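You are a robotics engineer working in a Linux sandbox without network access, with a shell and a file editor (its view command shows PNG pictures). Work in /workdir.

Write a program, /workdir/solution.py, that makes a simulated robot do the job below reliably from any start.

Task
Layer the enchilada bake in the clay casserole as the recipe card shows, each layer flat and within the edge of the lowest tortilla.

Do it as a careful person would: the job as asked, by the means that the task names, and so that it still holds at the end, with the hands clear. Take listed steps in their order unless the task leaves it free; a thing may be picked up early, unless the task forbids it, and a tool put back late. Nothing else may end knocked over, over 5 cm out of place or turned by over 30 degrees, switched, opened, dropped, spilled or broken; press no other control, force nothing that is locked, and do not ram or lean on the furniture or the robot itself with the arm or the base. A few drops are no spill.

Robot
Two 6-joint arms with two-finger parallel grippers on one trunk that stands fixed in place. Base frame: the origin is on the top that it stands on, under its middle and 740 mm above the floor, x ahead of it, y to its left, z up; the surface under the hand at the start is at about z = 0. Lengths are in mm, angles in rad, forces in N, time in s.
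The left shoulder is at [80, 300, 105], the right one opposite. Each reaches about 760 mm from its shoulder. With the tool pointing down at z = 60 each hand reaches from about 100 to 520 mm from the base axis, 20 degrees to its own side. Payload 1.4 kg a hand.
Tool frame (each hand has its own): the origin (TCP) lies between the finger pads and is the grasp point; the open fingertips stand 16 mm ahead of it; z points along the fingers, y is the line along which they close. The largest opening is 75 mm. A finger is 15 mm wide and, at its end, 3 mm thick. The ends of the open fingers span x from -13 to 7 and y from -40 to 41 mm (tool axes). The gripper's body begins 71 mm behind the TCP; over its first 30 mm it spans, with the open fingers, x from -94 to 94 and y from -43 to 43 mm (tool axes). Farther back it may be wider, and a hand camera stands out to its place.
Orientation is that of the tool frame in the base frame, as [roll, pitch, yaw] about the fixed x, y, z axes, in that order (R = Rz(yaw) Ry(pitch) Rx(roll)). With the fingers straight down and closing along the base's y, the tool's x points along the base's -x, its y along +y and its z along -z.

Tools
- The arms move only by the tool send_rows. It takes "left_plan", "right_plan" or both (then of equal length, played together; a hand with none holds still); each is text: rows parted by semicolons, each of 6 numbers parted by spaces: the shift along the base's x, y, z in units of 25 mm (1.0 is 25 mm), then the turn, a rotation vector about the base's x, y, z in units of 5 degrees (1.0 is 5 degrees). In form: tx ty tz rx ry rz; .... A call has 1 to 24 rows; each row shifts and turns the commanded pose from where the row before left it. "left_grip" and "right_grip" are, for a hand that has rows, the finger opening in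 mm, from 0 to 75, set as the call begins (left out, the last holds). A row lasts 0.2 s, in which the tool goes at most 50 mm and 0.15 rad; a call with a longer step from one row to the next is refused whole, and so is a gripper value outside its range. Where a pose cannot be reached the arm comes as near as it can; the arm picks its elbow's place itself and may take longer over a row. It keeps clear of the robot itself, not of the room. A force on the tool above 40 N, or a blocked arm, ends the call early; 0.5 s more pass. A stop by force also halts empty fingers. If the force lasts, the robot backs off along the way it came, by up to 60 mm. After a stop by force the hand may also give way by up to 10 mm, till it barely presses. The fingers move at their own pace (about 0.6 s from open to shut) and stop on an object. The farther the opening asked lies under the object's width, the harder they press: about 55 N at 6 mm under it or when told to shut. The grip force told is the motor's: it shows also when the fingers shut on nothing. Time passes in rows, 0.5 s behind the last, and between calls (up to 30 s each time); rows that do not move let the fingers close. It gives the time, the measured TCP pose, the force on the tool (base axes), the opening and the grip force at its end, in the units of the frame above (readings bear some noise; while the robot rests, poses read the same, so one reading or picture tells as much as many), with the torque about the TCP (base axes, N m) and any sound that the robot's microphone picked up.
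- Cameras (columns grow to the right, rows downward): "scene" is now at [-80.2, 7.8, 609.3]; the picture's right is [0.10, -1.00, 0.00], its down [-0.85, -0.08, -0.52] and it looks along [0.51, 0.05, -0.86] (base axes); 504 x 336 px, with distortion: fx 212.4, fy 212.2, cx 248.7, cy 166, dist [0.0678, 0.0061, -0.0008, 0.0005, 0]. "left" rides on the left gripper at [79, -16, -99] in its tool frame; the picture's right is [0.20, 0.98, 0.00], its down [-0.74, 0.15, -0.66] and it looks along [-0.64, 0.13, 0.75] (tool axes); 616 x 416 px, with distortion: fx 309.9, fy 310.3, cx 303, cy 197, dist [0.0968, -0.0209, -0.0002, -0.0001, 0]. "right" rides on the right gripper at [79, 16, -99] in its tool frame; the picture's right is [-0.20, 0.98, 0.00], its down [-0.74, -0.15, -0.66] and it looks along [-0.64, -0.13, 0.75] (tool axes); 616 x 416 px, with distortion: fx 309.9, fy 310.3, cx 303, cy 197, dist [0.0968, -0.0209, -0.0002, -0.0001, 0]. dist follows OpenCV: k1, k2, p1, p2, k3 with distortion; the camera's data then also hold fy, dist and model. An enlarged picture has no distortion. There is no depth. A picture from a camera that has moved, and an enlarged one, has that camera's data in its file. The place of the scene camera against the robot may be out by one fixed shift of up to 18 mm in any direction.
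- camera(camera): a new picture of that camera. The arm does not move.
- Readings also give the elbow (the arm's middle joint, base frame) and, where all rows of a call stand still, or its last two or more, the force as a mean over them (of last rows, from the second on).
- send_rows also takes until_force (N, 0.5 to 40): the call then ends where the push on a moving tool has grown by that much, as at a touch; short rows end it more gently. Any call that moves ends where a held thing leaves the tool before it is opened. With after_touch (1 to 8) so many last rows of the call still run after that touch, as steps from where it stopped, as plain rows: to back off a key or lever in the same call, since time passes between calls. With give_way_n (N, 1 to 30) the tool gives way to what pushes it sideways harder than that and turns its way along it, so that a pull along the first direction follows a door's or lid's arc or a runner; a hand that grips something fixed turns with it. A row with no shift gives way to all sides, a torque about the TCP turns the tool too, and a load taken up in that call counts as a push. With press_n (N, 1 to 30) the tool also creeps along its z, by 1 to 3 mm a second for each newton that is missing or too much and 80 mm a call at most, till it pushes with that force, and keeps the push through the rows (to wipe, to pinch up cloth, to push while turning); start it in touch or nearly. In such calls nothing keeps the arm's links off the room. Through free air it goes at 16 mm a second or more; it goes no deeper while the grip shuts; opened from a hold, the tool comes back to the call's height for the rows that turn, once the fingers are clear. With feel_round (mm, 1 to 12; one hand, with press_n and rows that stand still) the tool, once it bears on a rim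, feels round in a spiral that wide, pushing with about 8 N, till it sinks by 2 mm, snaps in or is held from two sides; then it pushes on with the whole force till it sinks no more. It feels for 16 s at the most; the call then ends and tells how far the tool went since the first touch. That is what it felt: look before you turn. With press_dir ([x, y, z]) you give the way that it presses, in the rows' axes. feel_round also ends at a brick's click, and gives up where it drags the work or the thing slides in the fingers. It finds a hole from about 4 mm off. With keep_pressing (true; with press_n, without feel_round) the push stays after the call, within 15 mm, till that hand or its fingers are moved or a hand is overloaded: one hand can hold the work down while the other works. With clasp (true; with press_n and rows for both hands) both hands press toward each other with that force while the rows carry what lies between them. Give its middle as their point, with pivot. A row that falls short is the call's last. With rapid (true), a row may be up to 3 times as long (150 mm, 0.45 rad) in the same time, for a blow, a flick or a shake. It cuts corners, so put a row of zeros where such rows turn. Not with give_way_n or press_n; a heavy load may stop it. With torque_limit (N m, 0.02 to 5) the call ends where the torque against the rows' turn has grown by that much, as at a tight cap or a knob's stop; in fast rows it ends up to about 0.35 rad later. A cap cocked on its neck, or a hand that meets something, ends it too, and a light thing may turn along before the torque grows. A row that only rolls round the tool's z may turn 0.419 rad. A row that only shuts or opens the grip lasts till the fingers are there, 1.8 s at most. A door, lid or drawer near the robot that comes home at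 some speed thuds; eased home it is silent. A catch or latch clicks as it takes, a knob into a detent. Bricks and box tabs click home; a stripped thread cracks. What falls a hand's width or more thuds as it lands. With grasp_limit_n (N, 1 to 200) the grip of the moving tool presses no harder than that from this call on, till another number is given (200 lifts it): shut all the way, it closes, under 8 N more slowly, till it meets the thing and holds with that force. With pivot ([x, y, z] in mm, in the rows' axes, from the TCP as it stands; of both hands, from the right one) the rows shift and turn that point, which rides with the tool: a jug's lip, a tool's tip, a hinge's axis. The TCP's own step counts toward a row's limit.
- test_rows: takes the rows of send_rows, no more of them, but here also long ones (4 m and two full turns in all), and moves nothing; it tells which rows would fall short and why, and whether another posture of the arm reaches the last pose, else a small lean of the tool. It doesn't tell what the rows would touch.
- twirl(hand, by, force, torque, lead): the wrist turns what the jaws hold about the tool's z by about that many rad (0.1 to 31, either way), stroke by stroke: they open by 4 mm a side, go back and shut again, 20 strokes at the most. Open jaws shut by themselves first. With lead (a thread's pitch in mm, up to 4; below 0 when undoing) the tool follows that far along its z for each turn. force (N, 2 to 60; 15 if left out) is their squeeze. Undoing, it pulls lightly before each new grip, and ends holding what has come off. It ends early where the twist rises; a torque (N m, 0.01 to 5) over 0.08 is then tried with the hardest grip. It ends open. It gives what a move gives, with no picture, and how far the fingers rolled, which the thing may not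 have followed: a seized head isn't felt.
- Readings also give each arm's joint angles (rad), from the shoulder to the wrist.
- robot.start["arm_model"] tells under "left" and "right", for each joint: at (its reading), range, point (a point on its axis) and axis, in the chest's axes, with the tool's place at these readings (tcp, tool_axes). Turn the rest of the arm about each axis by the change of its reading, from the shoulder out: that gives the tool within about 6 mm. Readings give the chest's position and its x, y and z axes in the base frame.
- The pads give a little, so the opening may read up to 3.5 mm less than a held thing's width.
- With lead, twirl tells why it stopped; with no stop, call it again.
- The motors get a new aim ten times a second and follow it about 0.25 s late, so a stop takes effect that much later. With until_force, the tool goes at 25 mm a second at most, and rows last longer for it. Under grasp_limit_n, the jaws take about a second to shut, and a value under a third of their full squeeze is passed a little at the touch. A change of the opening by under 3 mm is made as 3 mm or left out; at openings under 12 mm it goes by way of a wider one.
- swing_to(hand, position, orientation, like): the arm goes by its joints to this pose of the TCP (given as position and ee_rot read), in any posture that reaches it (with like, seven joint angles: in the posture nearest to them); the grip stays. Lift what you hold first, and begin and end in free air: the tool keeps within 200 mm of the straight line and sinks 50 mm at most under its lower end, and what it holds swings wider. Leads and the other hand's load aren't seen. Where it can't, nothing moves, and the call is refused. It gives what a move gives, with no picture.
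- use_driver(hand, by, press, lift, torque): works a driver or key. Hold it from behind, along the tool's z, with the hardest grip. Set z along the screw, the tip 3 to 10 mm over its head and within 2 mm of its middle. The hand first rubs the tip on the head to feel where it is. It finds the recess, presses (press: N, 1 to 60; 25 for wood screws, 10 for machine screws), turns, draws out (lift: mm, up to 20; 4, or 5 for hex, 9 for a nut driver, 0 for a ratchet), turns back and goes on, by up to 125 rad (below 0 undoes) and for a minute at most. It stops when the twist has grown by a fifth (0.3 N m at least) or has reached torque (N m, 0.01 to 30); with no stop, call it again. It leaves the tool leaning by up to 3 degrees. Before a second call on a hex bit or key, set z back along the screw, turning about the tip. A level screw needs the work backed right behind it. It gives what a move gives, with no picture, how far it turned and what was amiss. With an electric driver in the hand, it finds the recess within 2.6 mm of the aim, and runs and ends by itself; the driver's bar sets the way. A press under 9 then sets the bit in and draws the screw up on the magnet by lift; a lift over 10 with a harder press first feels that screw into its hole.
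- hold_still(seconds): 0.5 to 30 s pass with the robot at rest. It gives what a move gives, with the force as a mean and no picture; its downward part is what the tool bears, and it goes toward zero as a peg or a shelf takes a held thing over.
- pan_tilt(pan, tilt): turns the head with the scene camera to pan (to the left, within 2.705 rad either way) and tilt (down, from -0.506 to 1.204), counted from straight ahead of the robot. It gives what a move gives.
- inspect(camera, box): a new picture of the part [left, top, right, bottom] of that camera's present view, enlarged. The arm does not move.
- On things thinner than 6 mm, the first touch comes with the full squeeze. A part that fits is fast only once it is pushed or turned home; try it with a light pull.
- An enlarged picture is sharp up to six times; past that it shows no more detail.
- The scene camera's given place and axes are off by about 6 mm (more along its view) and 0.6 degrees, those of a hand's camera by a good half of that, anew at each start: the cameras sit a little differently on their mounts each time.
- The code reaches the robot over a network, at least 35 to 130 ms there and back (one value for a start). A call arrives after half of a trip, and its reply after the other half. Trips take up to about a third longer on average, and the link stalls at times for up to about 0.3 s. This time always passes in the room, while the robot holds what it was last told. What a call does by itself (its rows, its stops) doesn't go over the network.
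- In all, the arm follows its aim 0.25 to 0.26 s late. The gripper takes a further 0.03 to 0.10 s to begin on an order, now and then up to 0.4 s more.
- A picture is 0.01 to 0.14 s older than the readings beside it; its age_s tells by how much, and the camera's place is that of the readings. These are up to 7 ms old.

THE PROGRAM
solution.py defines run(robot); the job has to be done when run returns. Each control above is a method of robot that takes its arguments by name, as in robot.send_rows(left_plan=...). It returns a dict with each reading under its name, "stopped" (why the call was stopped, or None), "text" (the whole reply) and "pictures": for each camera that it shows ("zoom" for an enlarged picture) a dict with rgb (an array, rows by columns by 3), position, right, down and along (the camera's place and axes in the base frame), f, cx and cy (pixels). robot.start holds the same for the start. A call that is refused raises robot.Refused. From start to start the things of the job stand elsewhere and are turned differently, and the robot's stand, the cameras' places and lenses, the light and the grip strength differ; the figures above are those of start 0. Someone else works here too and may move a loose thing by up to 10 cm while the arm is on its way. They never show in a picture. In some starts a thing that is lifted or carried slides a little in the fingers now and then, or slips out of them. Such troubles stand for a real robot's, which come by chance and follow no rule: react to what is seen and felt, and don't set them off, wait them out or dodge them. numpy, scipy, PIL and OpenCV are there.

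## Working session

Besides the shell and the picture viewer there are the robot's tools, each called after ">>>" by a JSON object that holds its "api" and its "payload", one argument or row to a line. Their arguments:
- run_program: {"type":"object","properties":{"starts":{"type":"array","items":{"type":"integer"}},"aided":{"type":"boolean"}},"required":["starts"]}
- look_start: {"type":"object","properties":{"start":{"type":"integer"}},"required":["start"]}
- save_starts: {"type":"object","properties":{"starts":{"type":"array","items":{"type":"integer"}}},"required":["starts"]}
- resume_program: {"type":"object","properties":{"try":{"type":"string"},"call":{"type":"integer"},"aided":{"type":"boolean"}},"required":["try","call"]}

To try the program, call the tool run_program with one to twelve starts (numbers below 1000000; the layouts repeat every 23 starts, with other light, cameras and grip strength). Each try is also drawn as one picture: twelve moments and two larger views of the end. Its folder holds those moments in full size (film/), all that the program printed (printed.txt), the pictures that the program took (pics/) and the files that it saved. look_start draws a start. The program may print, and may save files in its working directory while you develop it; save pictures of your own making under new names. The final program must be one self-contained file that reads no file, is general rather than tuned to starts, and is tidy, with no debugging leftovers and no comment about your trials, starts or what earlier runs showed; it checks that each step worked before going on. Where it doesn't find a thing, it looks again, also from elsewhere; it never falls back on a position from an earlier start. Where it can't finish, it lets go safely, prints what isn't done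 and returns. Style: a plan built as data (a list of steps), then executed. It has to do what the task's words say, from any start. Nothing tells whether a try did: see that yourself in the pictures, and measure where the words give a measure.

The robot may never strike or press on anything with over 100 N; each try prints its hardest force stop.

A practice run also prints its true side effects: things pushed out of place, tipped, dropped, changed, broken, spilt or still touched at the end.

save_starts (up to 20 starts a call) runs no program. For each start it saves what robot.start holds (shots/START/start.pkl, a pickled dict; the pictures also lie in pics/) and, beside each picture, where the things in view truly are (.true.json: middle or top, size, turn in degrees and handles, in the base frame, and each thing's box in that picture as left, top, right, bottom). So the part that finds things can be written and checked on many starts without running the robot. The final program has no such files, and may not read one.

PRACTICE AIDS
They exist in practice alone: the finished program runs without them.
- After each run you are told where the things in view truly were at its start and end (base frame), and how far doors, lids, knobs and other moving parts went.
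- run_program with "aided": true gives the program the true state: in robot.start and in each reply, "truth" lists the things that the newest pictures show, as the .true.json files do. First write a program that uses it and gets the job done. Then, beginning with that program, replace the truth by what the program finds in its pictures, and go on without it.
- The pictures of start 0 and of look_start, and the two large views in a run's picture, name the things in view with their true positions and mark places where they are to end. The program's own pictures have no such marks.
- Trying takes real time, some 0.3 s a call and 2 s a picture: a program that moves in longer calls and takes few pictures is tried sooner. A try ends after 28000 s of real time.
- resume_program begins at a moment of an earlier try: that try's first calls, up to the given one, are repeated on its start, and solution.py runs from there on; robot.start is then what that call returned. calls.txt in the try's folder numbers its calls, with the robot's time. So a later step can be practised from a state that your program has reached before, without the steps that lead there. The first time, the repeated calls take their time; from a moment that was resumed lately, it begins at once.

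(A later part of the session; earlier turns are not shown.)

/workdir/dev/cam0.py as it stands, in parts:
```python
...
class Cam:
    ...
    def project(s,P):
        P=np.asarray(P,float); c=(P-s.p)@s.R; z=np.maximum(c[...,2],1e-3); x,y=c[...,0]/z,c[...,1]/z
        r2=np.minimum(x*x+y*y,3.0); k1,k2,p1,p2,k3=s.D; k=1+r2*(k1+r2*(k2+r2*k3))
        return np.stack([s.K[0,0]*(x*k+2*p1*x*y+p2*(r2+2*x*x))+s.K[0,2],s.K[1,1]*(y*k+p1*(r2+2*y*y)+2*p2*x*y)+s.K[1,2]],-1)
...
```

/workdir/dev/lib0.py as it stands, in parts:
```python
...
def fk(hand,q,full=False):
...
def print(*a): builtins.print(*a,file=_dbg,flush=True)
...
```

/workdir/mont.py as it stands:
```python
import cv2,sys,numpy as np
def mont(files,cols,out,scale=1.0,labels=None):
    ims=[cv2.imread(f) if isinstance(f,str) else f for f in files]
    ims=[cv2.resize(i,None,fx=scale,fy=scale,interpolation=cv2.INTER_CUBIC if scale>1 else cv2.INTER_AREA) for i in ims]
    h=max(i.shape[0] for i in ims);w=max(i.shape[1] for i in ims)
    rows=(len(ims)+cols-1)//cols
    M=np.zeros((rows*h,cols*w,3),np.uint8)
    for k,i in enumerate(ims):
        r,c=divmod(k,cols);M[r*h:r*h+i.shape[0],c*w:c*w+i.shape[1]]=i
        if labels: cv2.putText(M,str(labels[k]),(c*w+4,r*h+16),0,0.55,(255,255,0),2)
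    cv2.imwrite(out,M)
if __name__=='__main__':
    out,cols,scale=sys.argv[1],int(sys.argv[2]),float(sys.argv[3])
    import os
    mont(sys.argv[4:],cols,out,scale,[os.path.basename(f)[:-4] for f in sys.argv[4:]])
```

```bash
cd /workdir && python3 -c "
import pickle
L=pickle.load(open('runs/007_start0/log.pkl','rb'))
print(len(L))
for l in L[:3]:
    print(l.keys(), l['tag'], l.get('cam'))
    print({k:v for k,v in l['pic'].items() if k!='rgb'})
    print(l['read'])
    print([t['name'] for t in l['truth']])
"; ls runs/007_start0 runs/007_start0/pics | head -100
```

```text
37
dict_keys(['tag', 'cam', 'pic', 'truth', 'read', 'cmd'])  left
{'position': array([332.8, 358.4, 159.5]), 'right': array([-0.4498,  0.8868, -0.1061]), 'down': array([0.4014, 0.3069, 0.863 ]), 'along': array([ 0.7978,  0.3456, -0.494 ]), 'f': 309.9, 'cx': 303.0, 'cy': 197.0, 'fy': 310.3, 'dist': array([ 0.0968, -0.0209, -0.0002, -0.0001,  0.    ]), 'model': 'radial', 'age_s': 0.044}
{'stopped': None, 'text': "time: 1.4\nleft_position: [432.9, 402.5, 92.7]\nleft_ee_rot: [-3.101, 0.349, -2.854]\nleft_wrist_force: [6.2, 1.3, 2.2]\nleft_ft_torque: [0.04, 0.07, 0.02]\nleft_gripper_width: 75.1\nleft_gripper_force: 0.2\nleft_joint angles: [-0.284, 0.286, 0.0, 1.623, 0.881, 1.532, 0.003]\nleft_elbow: [151.0, 327.1, 358.0]\nright_position: [396.9, -294.7, 119.4]\nright_ee_rot: [3.134, -0.033, 3.141]\nright_wrist_force: [-1.1, 0.0, -0.7]\nright_ft_torque: [-0.02, -0.02, 0.01]\nright_gripper_width: 75.1\nright_gripper_force: 0.1\nright_joint angles: [0.01, 0.461, 0.0, 1.286, 1.429, 1.562, 0.01]\nright_elbow: [197.0, -298.9, 342.0]\nleft joints allow a turn about the tool's z of: [2.094, -2.094]\nchest position: [0.1, -0.1, 105.2]\nchest axes: [[1.0, 0.0, 0.0], [0.0, 1.0, 0.0], [0.0, 0.0, 1.0]]\nhead pan,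 tilt: [0.098, 1.028]", 'time': 1.4, 'left_position': [432.9, 402.5, 92.7], 'left_ee_rot': [-3.101, 0.349, -2.854], 'left_wrist_force': [6.2, 1.3, 2.2], 'left_ft_torque': [0.04, 0.07, 0.02], 'left_gripper_width': 75.1, 'left_gripper_force': 0.2, 'left_joint angles': [-0.284, 0.286, 0.0, 1.623, 0.881, 1.532, 0.003], 'left_elbow': [151.0, 327.1, 358.0], 'right_position': [396.9, -294.7, 119.4], 'right_ee_rot': [3.134, -0.033, 3.141], 'right_wrist_force': [-1.1, 0.0, -0.7], 'right_ft_torque': [-0.02, -0.02, 0.01], 'right_gripper_width': 75.1, 'right_gripper_force': 0.1, 'right_joint angles': [0.01, 0.461, 0.0, 1.286, 1.429, 1.562, 0.01], 'right_elbow': [197.0, -298.9, 342.0], "left joints allow a turn about the tool's z of": [2.094, -2.094], 'chest position': [0.1, -0.1, 105.2], 'chest axes': [[1.0, 0.0, 0.0], [0.0, 1.0, 0.0], [0.0, 0.0, 1.0]], 'head pan, tilt': [0.098, 1.028]}
['sauced tortilla', 'sauced tortilla', 'sauced tortilla', 'cheese slice', 'cheese slice', 'cheese slice', 'mushroom slice', 'mushroom slice', 'mushroom slice', 'onion slice', 'onion slice', 'onion slice', 'jalapeno ring', 'jalapeno ring', 'jalapeno ring', 'clay casserole']
dict_keys(['tag', 'cam', 'pic', 'truth', 'read', 'cmd'])  left
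{'position': array([318.4, 457.3, 215.9]), 'right': array([-0.9174, -0.3977,  0.0116]), 'down': array([-0.2961,  0.7021,  0.6476]), 'along': array([-0.2657,  0.5907, -0.7619]), 'f': 309.9, 'cx': 303.0, 'cy': 197.0, 'fy': 310.3, 'dist': array([ 0.0968, -0.0209, -0.0002, -0.0001,  0.    ]), 'model': 'radial', 'age_s': 0.023}
{'stopped': None, 'text': "time: 4.3\nleft_position: [284.8, 530.8, 113.7]\nleft_ee_rot: [3.131, -0.016, -1.365]\nleft_wrist_force: [-4.3, -5.5, -3.2]\nleft_ft_torque: [0.03, -0.1, -0.06]\nleft_gripper_width: 75.1\nleft_gripper_force: 0.1\nleft_joint angles: [-0.906, 0.311, 0.0, 1.513, 1.335, 1.566, 0.869]\nleft_elbow: [122.1, 379.1, 355.9]\nright_position: [396.9, -294.8, 119.4]\nright_ee_rot: [3.134, -0.033, 3.141]\nright_wrist_force: [0.4, -0.3, -0.2]\nright_ft_torque: [0.01, 0.0, -0.03]\nright_gripper_width: 75.1\nright_gripper_force: 0.0\nright_joint angles: [0.01, 0.461, 0.0, 1.286, 1.429, 1.562, 0.01]\nright_elbow: [197.0, -298.9, 342.0]\nleft joints allow a turn about the tool's z of: [3.142, -1.047]\nchest position: [0.1, -0.1, 105.2]\nchest axes: [[1.0, 0.0, 0.0], [0.0, 1.0, 0.0], [0.0, 0.0, 1.0]]\nhead pan, tilt: [0.098, 1.028]", 'time': 4.3, 'left_position': [284.8, 530.8, 113.7], 'left_ee_rot': [3.131, -0.016, -1.365], 'left_wrist_force': [-4.3, -5.5, -3.2], 'left_ft_torque': [0.03, -0.1, -0.06], 'left_gripper_width': 75.1, 'left_gripper_force': 0.1, 'left_joint angles': [-0.906, 0.311, 0.0, 1.513, 1.335, 1.566, 0.869], 'left_elbow': [122.1, 379.1, 355.9], 'right_position': [396.9, -294.8, 119.4], 'right_ee_rot': [3.134, -0.033, 3.141], 'right_wrist_force': [0.4, -0.3, -0.2], 'right_ft_torque': [0.01, 0.0, -0.03], 'right_gripper_width': 75.1, 'right_gripper_force': 0.0, 'right_joint angles': [0.01, 0.461, 0.0, 1.286, 1.429, 1.562, 0.01], 'right_elbow':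 [197.0, -298.9, 342.0], "left joints allow a turn about the tool's z of": [3.142, -1.047], 'chest position': [0.1, -0.1, 105.2], 'chest axes': [[1.0, 0.0, 0.0], [0.0, 1.0, 0.0], [0.0, 0.0, 1.0]], 'head pan, tilt': [0.098, 1.028]}
['sauced tortilla', 'sauced tortilla', 'sauced tortilla', 'cheese slice', 'cheese slice', 'cheese slice', 'mushroom slice', 'mushroom slice', 'mushroom slice', 'onion slice', 'onion slice', 'onion slice', 'jalapeno ring', 'jalapeno ring', 'jalapeno ring', 'clay casserole']
dict_keys(['tag', 'cam', 'pic', 'truth', 'read', 'cmd'])  left
{'position': array([162.4, 376.3, 176.3]), 'right': array([0.4343, 0.8851, 0.1669]), 'down': array([ 0.3186, -0.3243,  0.8907]), 'along': array([ 0.8425, -0.3336, -0.4229]), 'f': 309.9, 'cx': 303.0, 'cy': 197.0, 'fy': 310.3, 'dist': array([ 0.0968, -0.0209, -0.0002, -0.0001,  0.    ]), 'model': 'radial', 'age_s': 0.042}
{'stopped': None, 'text': "time: 8.8\nleft_position: [268.1, 336.5, 117.8]\nleft_ee_rot: [2.878, 0.361, 2.398]\nleft_wrist_force: [2.5, 1.3, 2.0]\nleft_ft_torque: [-0.02, 0.03, 0.05]\nleft_gripper_width: 75.1\nleft_gripper_force: 0.0\nleft_joint angles: [-0.091, -0.536, 0.0, 2.274, 0.967, 1.494, -0.768]\nleft_elbow: [-54.1, 290.1, 331.9]\nright_position: [396.9, -295.0, 119.4]\nright_ee_rot: [3.134, -0.033, 3.141]\nright_wrist_force: [-0.2, 0.5, 0.5]\nright_ft_torque: [-0.02, 0.0, 0.0]\nright_gripper_width: 75.1\nright_gripper_force: 0.1\nright_joint angles: [0.009, 0.461, 0.0, 1.286, 1.429, 1.562, 0.01]\nright_elbow: [197.0, -298.9, 342.0]\nleft joints allow a turn about the tool's z of: [1.222, -3.142]\nchest position: [0.1, -0.1, 105.2]\nchest axes: [[1.0, 0.0, 0.0], [0.0, 1.0, 0.0], [0.0, 0.0, 1.0]]\nhead pan, tilt: [0.098, 1.028]", 'time': 8.8, 'left_position': [268.1, 336.5, 117.8], 'left_ee_rot':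 [2.878, 0.361, 2.398], 'left_wrist_force': [2.5, 1.3, 2.0], 'left_ft_torque': [-0.02, 0.03, 0.05], 'left_gripper_width': 75.1, 'left_gripper_force': 0.0, 'left_joint angles': [-0.091, -0.536, 0.0, 2.274, 0.967, 1.494, -0.768], 'left_elbow': [-54.1, 290.1, 331.9], 'right_position': [396.9, -295.0, 119.4], 'right_ee_rot': [3.134, -0.033, 3.141], 'right_wrist_force': [-0.2, 0.5, 0.5], 'right_ft_torque': [-0.02, 0.0, 0.0], 'right_gripper_width': 75.1, 'right_gripper_force': 0.1, 'right_joint angles': [0.009, 0.461, 0.0, 1.286, 1.429, 1.562, 0.01], 'right_elbow': [197.0, -298.9, 342.0], "left joints allow a turn about the tool's z of": [1.222, -3.142], 'chest position': [0.1, -0.1, 105.2], 'chest axes': [[1.0, 0.0, 0.0], [0.0, 1.0, 0.0], [0.0, 0.0, 1.0]], 'head pan, tilt': [0.098, 1.028]}
['sauced tortilla', 'sauced tortilla', 'sauced tortilla', 'cheese slice', 'cheese slice', 'cheese slice', 'mushroom slice', 'mushroom slice', 'mushroom slice', 'onion slice', 'onion slice', 'onion slice', 'jalapeno ring', 'jalapeno ring', 'jalapeno ring', 'clay casserole']
runs/007_start0:
calls.txt
film
film.png
log.pkl
pics
printed.txt
solution.py

runs/007_start0/pics:
000_left.json
000_left.png
000_right.json
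000_right.png
000_scene.json
000_scene.png
002_left.json
002_left.png
004_left.json
004_left.png
007_left.json
007_left.png
009_left.json
009_left.png
012_left.json
012_left.png
014_left.json
014_left.png
017_left.json
017_left.png
019_left.json
019_left.png
022_left.json
022_left.png
024_left.json
024_left.png
027_left.json
027_left.png
029_left.json
029_left.png
032_left.json
032_left.png
034_left.json
034_left.png
037_left.json
037_left.png
039_left.json
039_left.png
042_right.json
042_right.png
045_right.json
045_right.png
047_right.json
047_right.png
050_right.json
050_right.png
052_right.json
052_right.png
055_right.json
055_right.png
057_right.json
057_right.png
060_right.json
060_right.png
062_right.json
062_right.png
065_right.json
065_right.png
067_right.json
067_right.png
069_right.json
069_right.png
072_right.json
072_right.png
074_right.json
074_right.png
076_right.json
076_right.png
079_right.json
079_right.png
081_zoom.json
081_zoom.png
082_zoom.json
082_zoom.png
083_zoom.json
083_zoom.png
084_zoom.json
084_zoom.png
085_zoom.json
085_zoom.png
```

```bash
cd /workdir && python3 mont.py tmp/m.png 4 0.62 $(ls runs/007_start19/pics/*left.png | head -16)
```

```text
(no output)
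```

View /workdir/tmp/m.png

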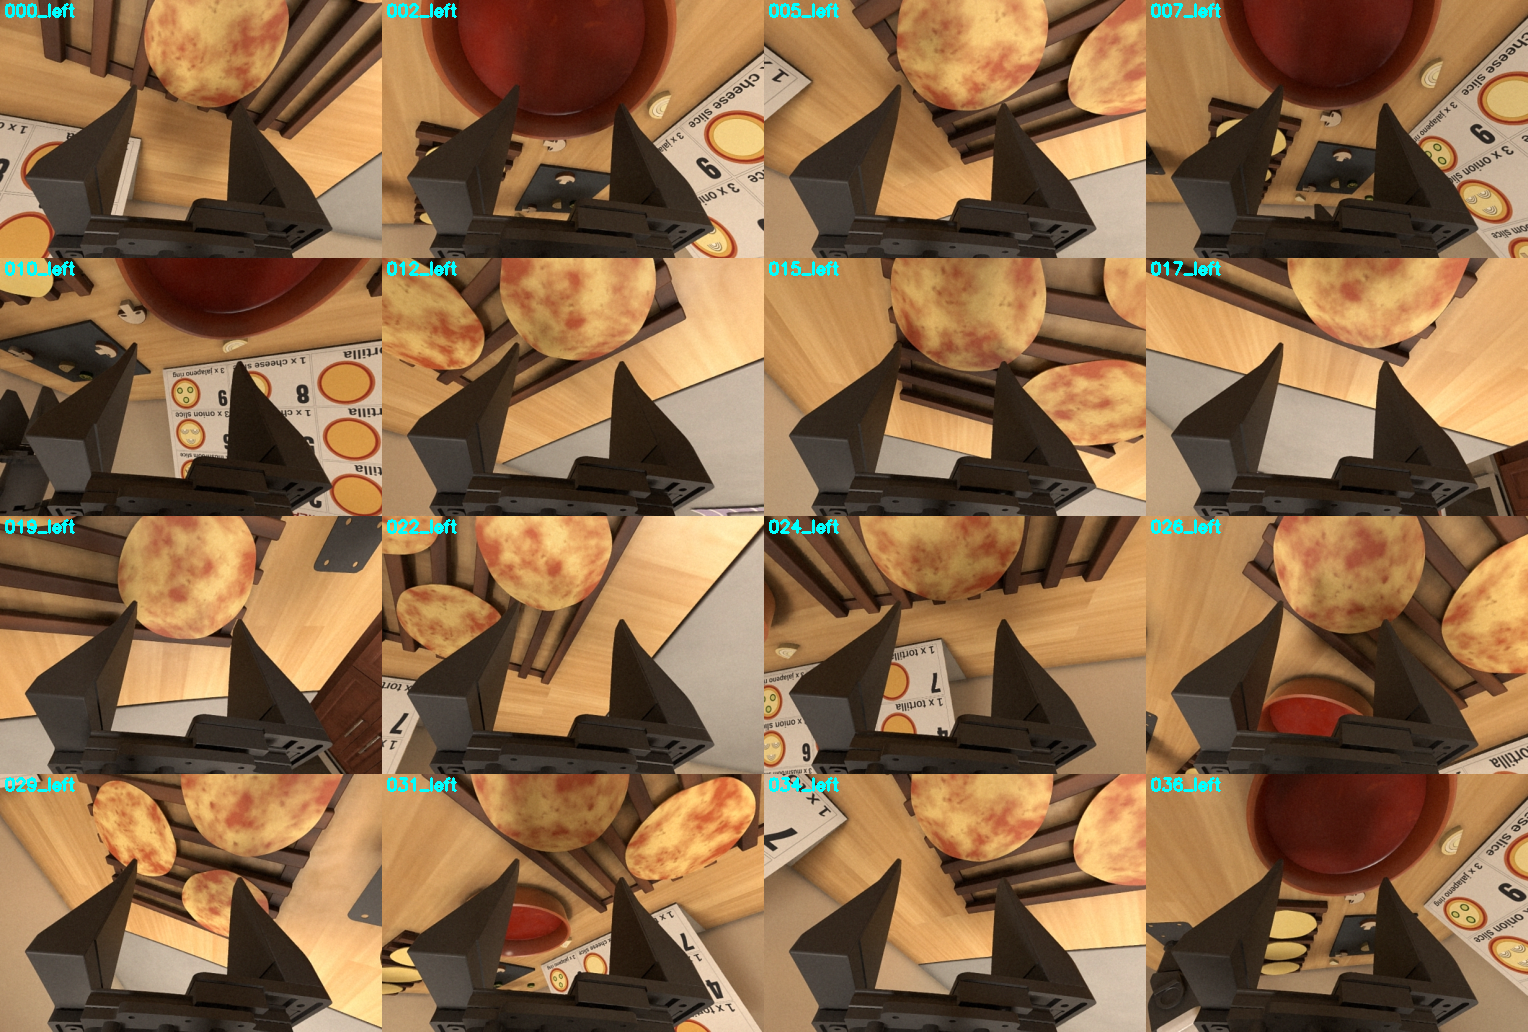

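```bash
cd /workdir && cat > an2.py <<'E'
import sys,pickle,itertools; sys.path.insert(0,'dev')
from lib0 import *; from cam0 import *
from builtins import print
from mont import mont
from scipy.optimize import least_squares
from scipy.ndimage import map_coordinates as mc
N=72
ang=np.linspace(0,2*np.pi,N,endpoint=False); circ=np.c_[np.cos(ang),np.sin(ang),0*ang]
def circles(truth):
    C=[]
    for t in truth:
        n=t['name'];c=np.array(t['centre'],float)
        if 'tortilla' in n: C.append((c,69.))
        if 'cheese' in n: C.append((c,56.))
        if 'cass' in n: C.append((c*[1,1,0]+[0,0,43],96.5))
    return C
def moved(c0,p,x):
    c=Cam.__new__(Cam); c.__dict__=dict(c0.__dict__); dR=Rot.from_rotvec(x[3:]).as_matrix()
    c.R=dR@c0.R; c.p=p+dR@(c0.p-p)+x[:3]; return c
def extract(e,mask,x0=None):
    h=e['cam'];c0=Cam(e['pic']);p=np.array(e['read'][h+'_position'])
    lab=cv2.GaussianBlur(cv2.cvtColor(c0.img,cv2.COLOR_RGB2LAB).astype(np.float32),(0,0),1.0)
    lab[...,1:]*=2
    C=[c for c in circles(e['truth']) if c[1]<90]
    P=np.concatenate([c+r*circ for c,r in C]); Q=np.concatenate([c+(r+1)*circ for c,r in C]); T=np.concatenate([c+r*(circ+0.01*np.roll(circ,-N//4,0)) for c,r in C])
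    def geo(c):
        uv=c.project(P); t=c.project(T)-uv; n=np.c_[t[:,1],-t[:,0]]; n/=np.linalg.norm(n,axis=1)[:,None]+1e-9
        n*=np.sign(((c.project(Q)-uv)*n).sum(1))[:,None]
        ok=((P-c.p)@c.R[:,2]>30)&(uv[:,0]>6)&(uv[:,0]<609)&(uv[:,1]>6)&(uv[:,1]<409)&(np.linalg.norm(P-c.p,axis=1)<420)
        ui=np.clip(uv,0,[615,415]).astype(int); ok&=~mask[ui[:,1],ui[:,0]]
        return uv,n,ok
    Lb=cv2.GaussianBlur(lab[...,0],(0,0),2.5)
    def sc(x):
        uv,n,ok=geo(moved(c0,p,x)); uv,n=uv[ok],n[ok]
        a=mc(Lb,(uv-4*n).T[::-1],order=1)-mc(Lb,(uv+4*n).T[::-1],order=1)
        return np.tanh(a/25).sum()
    if x0 is None:
        G=[np.r_[0,0,0,np.radians(g)] for g in itertools.product(np.arange(-6,6.1,2),repeat=3)]
        x=max(G,key=sc)
    else: x=x0
    for rng in (12,8,5,3,3):
        c=moved(c0,p,x); uv,n,ok=geo(c)
        if ok.sum()<20: return None
        s=np.arange(-rng,rng+.01,0.25); S=uv[ok,None]+s[None,:,None]*n[ok,None]
        prof=mc(lab[...,0],S.transpose(2,0,1)[::-1],order=1); d=-np.gradient(prof,axis=1)*4
        k=d.argmax(1); good=(d.max(1)>6)&(k>0)&(k<len(s)-1)
        E=S[np.arange(len(k)),k][good]; idx=np.where(ok)[0][good]; nn=n[idx]
        if len(idx)<15: return None
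        f=lambda x:np.r_[((moved(c0,p,x).project(P[idx])-E)*nn).sum(1),x[:3]*0.3,x[3:]*10]
        o=least_squares(f,x,loss='cauchy',f_scale=1.0,x_scale=[1,1,1,.005,.005,.005]); x=o.x
    r=f(x)[:-6]
    im=c0.img.copy()
    for u in moved(c0,p,x).project(P[idx]): cv2.circle(im,tuple(int(v) for v in u),1,(0,255,0),-1)
    return dict(e=e,x=x,P=P[idx],E=E,n=nn,r=r,im=im,ncirc=len(set(i for i in idx//N if (idx//N==i).sum()>10)))
if __name__=='__main__':
  out={}
  for s in (0,5,19,31):
    L=pickle.load(open(f'runs/007_start{s}/log.pkl','rb'))
    for h in ('left','right'):
        Lh=[e for e in L if e['cam']==h]
        mask=np.percentile([e['pic']['rgb'].max(2) for e in Lh],80,axis=0)<95
        mask=cv2.dilate(mask.astype(np.uint8),np.ones((13,13)))>0
        res=[extract(e,mask) for e in Lh]; res=[r for r in res if r]
        out[s,h]=res
        for r in res:
            e=r['e'];R=Rot.from_euler('xyz',e['read'][h+'_ee_rot']).as_matrix();x=r['x']
            if s in(19,5): print(s,h,r['ncirc'],len(r['r']),'%.1f'%np.median(abs(r['r'])),'dtcp',x[:3],'rot(base)',np.degrees(x[3:]),'rot(tool)',np.degrees(R.T@x[3:]),np.round(np.array(e['read'][h+'_joint angles'])[[0,1,3,4,5,6]],2).tolist())
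  pickle.dump(out,open('tmp/edges.pkl','wb'))
E
time python3 an2.py
```

```text
5 left 3 133 0.5 dtcp [ 3.5 -6.6 -6.6] rot(base) [-1.9  0.7 -1.1] rot(tool) [ 2.2 -0.3  0.4] [-0.34, -0.63, 2.25, 1.14, 1.57, -0.74]
5 left 3 121 0.6 dtcp [ 6.2 -6.4 -4.4] rot(base) [-2.   0.4 -1.1] rot(tool) [2.2 0.7 0. ] [-0.55, -0.6, 2.32, 0.99, 1.33, -0.38]
5 left 3 110 0.7 dtcp [ 1.5 -4.2 -4. ] rot(base) [-2.2  1.1 -0.6] rot(tool) [ 2.2 -1.   0.5] [-0.12, -0.35, 2.02, 1.45, 1.56, -1.02]
5 left 2 43 0.6 dtcp [-2.2 -0.7 -1.4] rot(base) [-5.6 -1.9 -1.7] rot(tool) [5.9 1.9 0. ] [-0.78, 0.04, 1.7, 1.05, 1.68, -0.14]
5 left 1 41 0.5 dtcp [12.4  1.5 -6.2] rot(base) [-4.9  4.9 -1.2] rot(tool) [5.2 4.5 1.2] [-0.32, 0.51, 1.29, 1.3, 1.59, -0.38]
5 left 3 90 0.6 dtcp [ 2.2 -5.7 -4.3] rot(base) [-1.1  0.2 -2.5] rot(tool) [0.3 1.7 2. ] [-0.47, 0.1, 1.75, 0.97, 1.53, 0.99]
5 left 3 111 0.5 dtcp [ 3.9 -4.9 -3.8] rot(base) [-2.2  0.9 -0.3] rot(tool) [ 2.4 -0.2  0.3] [-0.22, -0.24, 2.1, 1.26, 1.56, -0.71]
5 left 3 135 0.6 dtcp [ 5.3 -4.1 -2.1] rot(base) [-2.6 -0.2 -0.9] rot(tool) [1.7 2.1 0.8] [-0.52, -0.1, 1.96, 1.27, 1.57, 0.43]
5 left 2 52 0.5 dtcp [-0.9  0.2 -8.4] rot(base) [-0.4  1.5 -0.7] rot(tool) [1.6 0.3 0.4] [0.65, 0.08, 1.78, 1.1, 1.51, -0.41]
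5 left 1 42 0.5 dtcp [-1.9  1.4 -9.3] rot(base) [-4.2 -3.7  1. ] rot(tool) [ 1.4  4.4 -3.3] [-1.0, -0.27, 2.06, 0.87, 1.62, 0.88]
5 left 1 33 0.2 dtcp [ 0.6  2.3 -4.6] rot(base) [ 1.2  3.9 -0. ] rot(tool) [ 3.4  2.2 -0.6] [0.65, -0.04, 1.83, 1.1, 1.49, -0.66]
5 left 2 77 0.5 dtcp [  2.7  -2.2 -11.5] rot(base) [-0.4  1.4 -1.5] rot(tool) [1.7 0.5 1. ] [0.66, -0.08, 1.96, 0.95, 1.48, -0.24]
5 left 2 87 0.6 dtcp [ 2.  -5.6 -5.8] rot(base) [-1.6  1.1 -1.1] rot(tool) [ 2.1 -0.5  0.4] [-0.2, -0.47, 2.16, 1.1, 1.5, -0.92]
5 left 3 99 0.5 dtcp [ 4.9 -6.9 -7.1] rot(base) [-2.9  0.  -1.3] rot(tool) [ 2.4 -1.9  0.6] [-0.74, -0.03, 1.84, 1.07, 1.51, -1.36]
5 left 3 133 0.5 dtcp [ 5.4 -3.1 -2.3] rot(base) [-2.8 -0.7 -0.5] rot(tool) [2.4 1.5 0.7] [-0.53, -0.18, 1.96, 1.43, 1.59, 0.31]
5 right 3 155 0.5 dtcp [-5.3 -1.7  5.4] rot(base) [-0.  -0.6 -1.6] rot(tool) [ 0.3 -0.5  1.6] [0.52, 0.02, 1.8, 1.45, 1.55, -0.28]
5 right 1 24 0.3 dtcp [-5.1 -0.   0. ] rot(base) [ 1.3 -1.9 -1. ] rot(tool) [-1.9  0.2  1.6] [-0.17, -0.06, 2.04, 0.72, 1.59, 1.11]
5 right 3 140 0.5 dtcp [-4.8  0.9  4.9] rot(base) [-0.1 -1.4 -1.4] rot(tool) [ 0.1 -1.6  1.2] [-0.2, 0.05, 1.9, 1.44, 1.52, -0.44]
5 right 1 48 0.4 dtcp [-2.8  8.9 -1. ] rot(base) [-0.5 -1.  -2. ] rot(tool) [ 0.6 -1.5  1.6] [-0.31, -0.64, 2.26, 1.08, 1.44, 0.28]
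5 right 1 65 0.3 dtcp [ -9.5 -11.2   1. ] rot(base) [ 2.1 -1.4 -0.3] rot(tool) [ 0.5 -2.4  0.2] [0.98, -0.0, 1.78, 1.2, 1.52, -0.18]
5 right 1 54 0.4 dtcp [-1.7 -6.5  2.3] rot(base) [-0.9 -1.4  0.1] rot(tool) [ 0.6  1.5 -0.3] [1.11, -0.08, 1.82, 1.29, 1.56, -1.09]
5 right 2 81 0.5 dtcp [-7.7  5.7  2.7] rot(base) [-0.1 -0.6 -1.6] rot(tool) [ 0.6 -0.7  1.5] [-0.18, -0.46, 2.08, 1.23, 1.46, -0.15]
5 right 3 136 0.5 dtcp [-5.8 -5.   4.5] rot(base) [ 0.4 -0.2 -1.4] rot(tool) [ 0.  -0.4  1.4] [0.08, -0.22, 2.12, 1.18, 1.56, -0.98]
5 right 1 37 0.4 dtcp [-11.    2.9  -0.8] rot(base) [ 1.7 -4.  -0.1] rot(tool) [-3.3 -2.5  1.2] [-0.21, -0.42, 2.1, 1.08, 1.63, 0.37]
19 left 2 79 0.7 dtcp [-0.4 -5.2  4.9] rot(base) [ 0.8 -1.9  2.8] rot(tool) [ 0.8 -1.9 -2.8] [-0.12, 0.43, 1.41, 1.32, 1.58, 0.62]
19 left 1 26 0.3 dtcp [ 0.8  4.6 -0.6] rot(base) [-0.1  1.8  3.1] rot(tool) [ 1.4  0.3 -3.3] [0.86, 0.49, 1.14, 1.35, 1.57, -0.64]
19 left 1 21 0.5 dtcp [ 0.5  1.1 -0.5] rot(base) [-0.7  1.7  1.3] rot(tool) [ 0.9  1.  -1.9] [0.86, 0.32, 1.4, 1.01, 1.7, 0.22]
19 left 2 82 0.5 dtcp [ 0.5 -6.6  4.3] rot(base) [ 0.4 -1.   4.2] rot(tool) [-0.3 -1.  -4.1] [-0.57, -0.13, 2.03, 1.12, 1.56, -0.03]
19 left 2 82 0.5 dtcp [-1.  -3.4  5.4] rot(base) [-0.1 -1.9  1.8] rot(tool) [ 1.7 -0.8 -1.9] [-0.19, 0.01, 1.97, 0.92, 1.58, 1.12]
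19 left 1 39 0.5 dtcp [-8.4 -1.   1.6] rot(base) [-1.3 -8.  -2.1] rot(tool) [8.3 0.7 0.2] [-0.75, -0.25, 2.13, 1.0, 1.6, 0.73]
19 left 1 54 0.5 dtcp [6.  0.5 3.9] rot(base) [ 0.4 -1.4  4.1] rot(tool) [ 1.9  0.2 -4. ] [-0.65, 0.18, 1.79, 1.41, 1.6, 0.8]
19 left 3 95 0.7 dtcp [-1.9 -2.3  3.6] rot(base) [-0.  -1.3  3.5] rot(tool) [ 0.1 -1.3 -3.5] [-0.55, 0.04, 1.76, 1.37, 1.58, -0.54]
19 left 1 24 0.4 dtcp [-0.3  0.9 -0.5] rot(base) [-1.7  0.2 -0.5] rot(tool) [ 1.6 -0.7  0. ] [0.0, 0.13, 1.74, 1.01, 1.53, -0.54]
19 left 2 74 0.5 dtcp [0.6 2.8 4.5] rot(base) [ 0.3 -1.1  3.8] rot(tool) [-0.6 -0.8 -3.9] [0.48, 0.04, 1.96, 1.38, 1.52, -0.77]
19 left 3 141 0.5 dtcp [ 0.1 -1.7  3.4] rot(base) [-1.4 -1.   2.7] rot(tool) [ 1.  -0.1 -3.1] [-0.16, -0.72, 2.3, 1.15, 1.52, 1.09]
19 left 2 99 0.5 dtcp [-3.3  1.6  3. ] rot(base) [-0.6  0.1  3.9] rot(tool) [-0.2  0.1 -3.9] [0.46, -0.38, 2.14, 1.17, 1.6, -0.58]
19 left 2 66 0.6 dtcp [-1.  -3.7  4.8] rot(base) [-0.3 -0.6  3.1] rot(tool) [ 0.2 -0.8 -3.1] [-0.21, 0.16, 1.63, 1.14, 1.47, 0.54]
19 left 1 27 0.2 dtcp [ 0.3  1.  -1.6] rot(base) [-0.1  0.   2.2] rot(tool) [-0.4  0.3 -2.2] [0.89, 0.18, 1.63, 1.06, 1.57, -0.79]
19 left 3 76 0.5 dtcp [ 2.  -1.1  3.3] rot(base) [-0.5 -1.1  2.8] rot(tool) [ 1.  -0.9 -2.7] [-0.51, -0.02, 1.99, 1.23, 1.58, -0.12]
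19 right 2 63 0.5 dtcp [-0.5  1.1  0.9] rot(base) [ 0.4 -0.3 -0.8] rot(tool) [ 0.  -0.6  0.8] [-0.09, 0.51, 1.32, 1.47, 1.58, -1.15]
19 right 3 97 0.5 dtcp [-0.4 -1.4 -1. ] rot(base) [ 0.5  1.2 -0.9] rot(tool) [-1.   0.9  0.9] [0.1, -0.56, 2.4, 0.96, 1.71, -0.61]
19 right 3 127 0.5 dtcp [2.1 0.8 1.5] rot(base) [ 0.7  1.6 -0.7] rot(tool) [0.8 1.5 0.8] [-0.18, -0.25, 2.08, 1.23, 1.57, 0.68]
19 right 1 20 0.5 dtcp [ 0.1  0.1 -0.1] rot(base) [-1.1  1.2 -0.1] rot(tool) [1.  1.3 0.1] [0.53, 0.51, 1.26, 1.38, 1.58, 0.45]
19 right 1 52 0.4 dtcp [-0.1 -5.1 -1.2] rot(base) [-1.1  0.9 -0.7] rot(tool) [-0.9  1.2  0.5] [0.7, -0.48, 2.35, 0.9, 1.66, -0.98]
19 right 3 133 0.5 dtcp [0.9 0.6 1.6] rot(base) [ 0.7  0.9 -0.6] rot(tool) [-0.4  1.1  0.6] [-0.16, -0.05, 1.83, 1.35, 1.57, 0.17]
19 right 1 36 0.5 dtcp [-4.8 -0.4  0.8] rot(base) [ 0.4 -1.6 -1.2] rot(tool) [-1.4 -0.3  1.6] [-0.39, 0.08, 1.7, 1.0, 1.61, 0.99]
19 right 1 68 0.4 dtcp [ 2.2 -1.7  1.1] rot(base) [-0.9  0.3  1.2] rot(tool) [-0.1  1.1 -1.1] [0.55, 0.13, 1.69, 1.47, 1.59, -0.92]
19 right 3 184 0.7 dtcp [ 3.5 -1.6  1.8] rot(base) [-0.1  1.2 -1.2] rot(tool) [0.3 1.2 1.1] [0.31, 0.0, 1.85, 1.4, 1.62, 0.6]
real	0m17.159s
user	0m15.411s
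sys	0m0.835s
```

```bash
cd /workdir && cat > an3.py <<'E'
from an2 import *
out=pickle.load(open('tmp/edges.pkl','rb'))
def camof(r,par):
    e=r['e'];h=e['cam'];q=np.array(e['read'][h+'_joint angles'])[[0,1,3,4,5,6]]
    p=np.array(e['read'][h+'_position']);R=Rot.from_euler('xyz',e['read'][h+'_ee_rot']).as_matrix()
    c0=r.setdefault('c0',Cam(e['pic']))
    if 'J' not in r:
        _,_,O,A=fk(h,q,True); r['J']=np.array([np.r_[np.cross(a,p-o),a] for o,a in zip(O,A)]).T
        # gravity lever
        r['g']=np.array([np.cross(p-o,[0,0,-1])@a for o,a in zip(O,A)])/400
    x=np.zeros(6)
    if 'tr' in par: x[3:]+=R@par['tr']*0.01
    if 'tt' in par: x[:3]+=R@par['tt']
    if 'dq' in par: x+=r['J']@par['dq']*0.01
    if 'sag' in par: x+=r['J'][:,1:4]@(par['sag']*r['g'][1:4])*0.01
    if 'gain' in par: x+=r['J']@(par['gain']*(q-[0,0,1.8,1.2,1.57,0]))*0.01
    if 'bt' in par: x[:3]+=par['bt']
    if 'br' in par: x[3:]+=par['br']*0.01
    return moved(c0,p,x),x
dims=dict(tr=3,tt=3,dq=6,sag=3,bt=3,br=3,gain=6)
def fit(res,keys):
    def un(v):
        par={};k=0
        for n in keys: par[n]=v[k:k+dims[n]];k+=dims[n]
        return par
    def f(v):
        par=un(v); return np.r_[np.concatenate([((camof(r,par)[0].project(r['P'])-r['E'])*r['n']).sum(1) for r in res]),v*0.3]
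    n=sum(dims[k] for k in keys)
    o=least_squares(f,np.zeros(n),loss='soft_l1',f_scale=1.); r=f(o.x)[:-n]
    return un(o.x),np.mean(np.minimum(abs(r),5))
for k,res in out.items():
    res=[r for r in res if r['ncirc']>=2 or len(r['r'])>45]
    print(k,len(res),'indiv %.2f'%np.mean(np.minimum(abs(np.concatenate([r['r'] for r in res])),5)))
    for keys in (['tr'],['tr','tt'],['tr','bt'],['dq'],['dq','tt'],['dq','bt'],['tr','tt','bt'],['dq','tr','tt'],['dq','tr','tt','bt'],['dq','sag','tr','tt','bt']):
        par,m=fit(res,keys); print('   %.2f'%m,{a:np.round(b,1).tolist() for a,b in par.items()})
E
time python3 an3.py
```

```text
(0, 'left') 11 indiv 0.70
   3.84 {'tr': [7.0, 14.1, 2.0]}
   3.44 {'tr': [5.3, 6.0, 1.5], 'tt': [10.5, -1.9, 5.1]}
   3.14 {'tr': [3.3, 7.9, 0.5], 'bt': [-1.3, -7.2, -9.2]}
   2.92 {'dq': [4.1, 6.0, -0.2, 1.3, 0.8, 4.1]}
   2.06 {'dq': [0.6, 8.3, -2.0, 1.0, -2.2, 1.3], 'tt': [8.0, -1.6, -6.2]}
   1.48 {'dq': [-2.2, -2.8, 3.5, 6.1, -2.8, -1.6], 'bt': [24.3, 0.6, -6.2]}
   2.90 {'tr': [3.4, 5.2, 0.3], 'tt': [4.0, -0.1, -9.5], 'bt': [-0.2, -6.5, -17.5]}
   1.99 {'dq': [1.1, 7.2, -1.0, 0.3, -1.5, -2.3], 'tr': [1.8, 0.9, -3.2], 'tt': [7.5, -1.9, -6.8]}
   1.21 {'dq': [-1.8, 0.1, 2.5, 4.4, -3.5, -4.5], 'tr': [0.1, -0.3, -3.0], 'tt': [3.4, -1.4, -3.4], 'bt': [18.6, 2.0, -4.0]}
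   1.08 {'dq': [-1.8, -2.8, 3.3, 5.0, -3.9, -5.6], 'sag': [2.9, -1.3, 0.9], 'tr': [0.2, 0.1, -4.0], 'tt': [2.9, -1.8, -4.1], 'bt': [18.6, 3.2, -7.7]}
(0, 'right') 8 indiv 0.64
   2.90 {'tr': [-0.9, -1.5, -1.5]}
   2.48 {'tr': [-1.6, 1.4, -1.9], 'tt': [-0.9, -1.1, -5.2]}
   2.38 {'tr': [-0.3, 1.5, -1.6], 'bt': [3.0, 0.7, 2.7]}
   2.34 {'dq': [-1.8, 1.5, -2.3, 1.7, -2.2, -3.7]}
   1.77 {'dq': [-1.2, 1.5, 1.9, -2.7, -2.0, -3.6], 'tt': [-1.6, -0.9, -10.7]}
   1.55 {'dq': [-0.2, -0.2, -4.2, 5.4, -1.3, -2.2], 'bt': [6.0, -1.0, -9.2]}
   1.68 {'tr': [-2.4, -0.0, -2.3], 'tt': [2.7, -4.2, -9.8], 'bt': [4.8, 1.3, -6.7]}
   1.73 {'dq': [-1.6, 1.7, 1.6, -2.4, -2.5, -3.5], 'tr': [1.1, -0.1, -0.2], 'tt': [-1.5, -0.1, -10.4]}
   1.22 {'dq': [0.5, 0.1, 2.3, -1.5, -0.4, -0.4], 'tr': [-1.7, -0.1, -1.5], 'tt': [0.6, -3.7, -8.0], 'bt': [6.3, 0.3, 0.3]}
   1.17 {'dq': [0.4, -2.6, 3.1, -1.9, -0.6, -0.5], 'sag': [1.8, 0.2, 0.0], 'tr': [-1.3, -0.2, -1.7], 'tt': [0.1, -3.8, -7.1], 'bt': [5.9, 0.6, -0.4]}
(5, 'left') 12 indiv 0.73
   3.52 {'tr': [6.0, 2.2, 3.5]}
   3.26 {'tr': [1.2, 1.7, 1.5], 'tt': [-2.3, -8.3, 4.7]}
   2.37 {'tr': [2.9, 0.6, 1.2], 'bt': [3.2, -7.1, -5.2]}
   2.51 {'dq': [1.7, 4.2, -1.9, 1.4, -2.0, 0.5]}
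   2.03 {'dq': [0.7, 4.2, 0.9, -1.7, -2.1, -0.4], 'tt': [-0.7, -3.6, -7.2]}
   1.64 {'dq': [-0.5, 0.5, -3.2, 6.8, -3.2, -2.2], 'bt': [12.1, 1.7, -9.5]}
   2.30 {'tr': [1.6, 2.5, 1.0], 'tt': [-3.5, -1.4, -9.9], 'bt': [3.6, -6.8, -14.3]}
   2.01 {'dq': [0.5, 3.9, 1.3, -2.0, -2.3, 1.6], 'tr': [-0.5, 0.7, 1.9], 'tt': [-1.6, -3.3, -7.6]}
   1.11 {'dq': [-0.6, 1.0, 1.4, 1.9, -3.0, 0.4], 'tr': [-1.0, -1.0, 2.1], 'tt': [-0.7, -2.3, -3.4], 'bt': [11.4, 2.6, -0.9]}
   1.00 {'dq': [-0.7, -2.3, 1.5, 3.6, -3.2, -0.6], 'sag': [2.9, -1.6, 2.0], 'tr': [-0.4, -0.3, 1.1], 'tt': [-1.7, -1.9, -2.0], 'bt': [12.0, 3.4, -6.2]}
(5, 'right') 7 indiv 0.65
   2.30 {'tr': [-2.5, 2.1, 1.9]}
   1.61 {'tr': [0.3, -0.9, 3.1], 'tt': [6.2, 3.5, -4.6]}
   1.92 {'tr': [-3.1, 3.4, 2.0], 'bt': [1.3, -1.3, 3.0]}
   2.13 {'dq': [-1.1, 0.1, -0.9, 1.9, -0.9, 1.4]}
   1.19 {'dq': [-0.3, 3.2, -0.3, -1.5, 0.3, 2.8], 'tt': [7.9, 4.4, -11.3]}
   1.89 {'dq': [0.0, -3.0, -0.5, 3.0, -1.0, 1.8], 'bt': [3.3, -2.3, -5.7]}
   0.85 {'tr': [0.4, -1.4, 2.7], 'tt': [7.9, 5.7, -8.7], 'bt': [2.7, -1.1, -4.7]}
   1.15 {'dq': [-0.5, 3.9, -1.3, -0.7, -0.0, 1.7], 'tr': [1.1, -1.1, 1.0], 'tt': [9.3, 6.0, -10.0]}
   0.78 {'dq': [0.6, 0.8, 1.1, -1.5, 0.1, 2.2], 'tr': [0.4, -1.3, 0.9], 'tt': [8.6, 4.5, -10.5], 'bt': [2.7, -1.5, -1.8]}
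   0.77 {'dq': [0.4, -1.0, 1.2, -1.0, 0.1, 2.1], 'sag': [2.3, -0.5, 1.8], 'tr': [0.2, -1.1, 0.8], 'tt': [8.3, 3.9, -7.5], 'bt': [2.4, -1.0, -0.6]}
(19, 'left') 10 indiv 0.73
   2.62 {'tr': [1.8, -1.5, -5.4]}
   2.08 {'tr': [0.7, 1.2, -6.5], 'tt': [-0.9, -3.2, -5.5]}
   2.15 {'tr': [1.5, 1.6, -6.0], 'bt': [2.5, 0.2, 4.6]}
   2.13 {'dq': [-0.1, -0.7, -0.9, 0.9, -0.4, 6.2]}
   1.69 {'dq': [-1.6, 1.9, 1.8, -3.6, -1.1, 4.9], 'tt': [4.5, -1.9, -15.1]}
   1.91 {'dq': [1.0, -1.8, -0.6, 2.2, 0.3, 7.1], 'bt': [4.8, 2.7, -2.0]}
   1.23 {'tr': [0.9, 0.0, -5.9], 'tt': [2.8, -3.0, -11.3], 'bt': [3.3, 1.8, -6.2]}
   1.64 {'dq': [-1.3, 1.6, 2.2, -3.9, -0.6, 0.7], 'tr': [0.7, 1.0, -4.5], 'tt': [3.2, -3.3, -15.7]}
   1.17 {'dq': [-0.4, -0.4, 1.8, -1.7, -0.3, 4.6], 'tr': [0.8, 0.3, -1.0], 'tt': [2.5, -1.0, -13.3], 'bt': [3.4, 1.6, -4.8]}
   0.96 {'dq': [-0.6, -4.6, 3.4, -0.6, -0.4, 0.9], 'sag': [3.8, -2.3, 5.2], 'tr': [0.7, 0.7, -4.5], 'tt': [1.6, -3.0, -7.4], 'bt': [4.3, 1.7, -3.5]}
(19, 'right') 7 indiv 0.73
   2.32 {'tr': [-0.0, 1.0, 1.5]}
   2.00 {'tr': [0.3, -2.4, 2.0], 'tt': [4.0, 0.8, 0.2]}
   2.37 {'tr': [-0.4, 0.9, 1.6], 'bt': [-0.2, -0.9, 0.2]}
   2.10 {'dq': [0.4, -0.1, 0.3, 0.1, 0.7, 2.2]}
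   1.98 {'dq': [0.3, 0.6, 0.9, -1.0, 0.8, 2.3], 'tt': [1.3, 0.6, -3.6]}
   1.26 {'dq': [-0.7, 0.5, 6.2, -4.2, -0.3, 1.0], 'bt': [6.9, 0.4, 15.8]}
   1.86 {'tr': [0.1, -1.1, 2.2], 'tt': [4.1, 1.6, -4.6], 'bt': [1.6, -1.8, -3.8]}
   1.78 {'dq': [3.2, 0.5, 1.8, -1.9, 3.8, -47.5], 'tr': [-3.1, -1.0, 52.7], 'tt': [2.6, 20.8, -4.4]}
   0.90 {'dq': [0.4, 0.5, 2.0, -0.3, 0.4, -0.6], 'tr': [-0.8, 0.4, 2.6], 'tt': [0.7, 0.4, -6.9], 'bt': [6.7, -0.8, -0.6]}
   0.83 {'dq': [0.1, -1.6, -0.5, 4.1, -0.3, 0.5], 'sag': [2.3, -1.3, 6.0], 'tr': [-0.1, 0.4, 1.2], 'tt': [0.1, -0.0, -0.1], 'bt': [7.5, -0.9, -3.8]}
(31, 'left') 13 indiv 0.69
   2.49 {'tr': [-4.4, 1.3, 2.1]}
   2.35 {'tr': [-4.1, -0.9, 2.4], 'tt': [2.9, 0.3, 0.6]}
   2.30 {'tr': [-4.6, 0.7, 1.6], 'bt': [1.1, 0.7, -1.9]}
   1.87 {'dq': [2.8, -1.2, 1.6, -0.9, 4.6, 0.5]}
   1.74 {'dq': [2.4, 0.0, 2.8, -3.1, 3.9, -0.2], 'tt': [2.2, 0.5, -7.6]}
   1.23 {'dq': [0.7, -1.4, -1.4, 2.7, 4.9, -0.5], 'bt': [3.5, -6.6, -8.7]}
   1.94 {'tr': [-3.8, -1.0, 2.3], 'tt': [4.3, -0.4, -11.4], 'bt': [3.3, 1.9, -11.7]}
   1.72 {'dq': [2.2, -0.1, 3.2, -3.5, 3.7, -7.3], 'tr': [-0.6, 0.3, -7.0], 'tt': [1.7, -3.2, -8.3]}
   0.90 {'dq': [0.6, 0.0, -2.7, 3.5, 4.4, -1.5], 'tr': [0.1, -1.0, -0.4], 'tt': [3.0, 1.1, -2.8], 'bt': [4.1, -6.5, -10.9]}
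   0.86 {'dq': [0.4, -1.6, -1.0, 2.4, 3.9, -0.7], 'sag': [1.7, -0.5, 1.9], 'tr': [-0.4, -0.7, 0.5], 'tt': [2.6, 1.0, -1.0], 'bt': [4.3, -5.6, -7.2]}
(31, 'right') 8 indiv 0.71
   3.41 {'tr': [1.4, 1.9, -6.7]}
   3.31 {'tr': [3.4, 1.7, -6.2], 'tt': [-1.7, 2.2, 3.8]}
   3.07 {'tr': [1.2, 0.3, -6.3], 'bt': [0.9, -1.4, -5.3]}
   2.99 {'dq': [-0.6, 4.2, -1.5, 0.6, -0.4, -6.8]}
   2.64 {'dq': [-0.6, 3.9, 1.6, -2.1, 0.5, -6.5], 'tt': [-2.4, 3.1, -7.0]}
   1.84 {'dq': [0.8, 1.4, -0.6, 4.0, 1.9, -5.8], 'bt': [12.9, 4.2, -3.5]}
   3.03 {'tr': [2.5, 1.0, -6.1], 'tt': [-1.1, 1.6, -3.5], 'bt': [0.4, -1.2, -8.0]}
   2.12 {'dq': [-2.9, 3.5, 0.2, -0.2, -2.1, -289.8], 'tr': [3.8, -1.4, 281.4], 'tt': [-3.0, 129.9, -0.3]}
   0.90 {'dq': [0.5, 0.8, 1.1, 2.7, 2.0, -7.0], 'tr': [0.3, 0.6, 1.5], 'tt': [-3.9, 2.7, 0.2], 'bt': [11.9, 3.5, -2.2]}
   0.87 {'dq': [0.6, -1.2, 2.2, 3.0, 2.3, -6.9], 'sag': [1.4, -1.4, 2.0], 'tr': [-0.0, 0.4, 1.4], 'tt': [-3.8, 2.2, 0.8], 'bt': [12.4, 4.1, -3.4]}
real	0m11.184s
user	0m13.980s
sys	0m0.151s
```

```bash
cd /workdir && python3 mont.py tmp/m.png 5 0.5 $(for i in $(seq 0 24); do echo shots/$i/pics/000_right.png; done)
```

```text
(no output)
```

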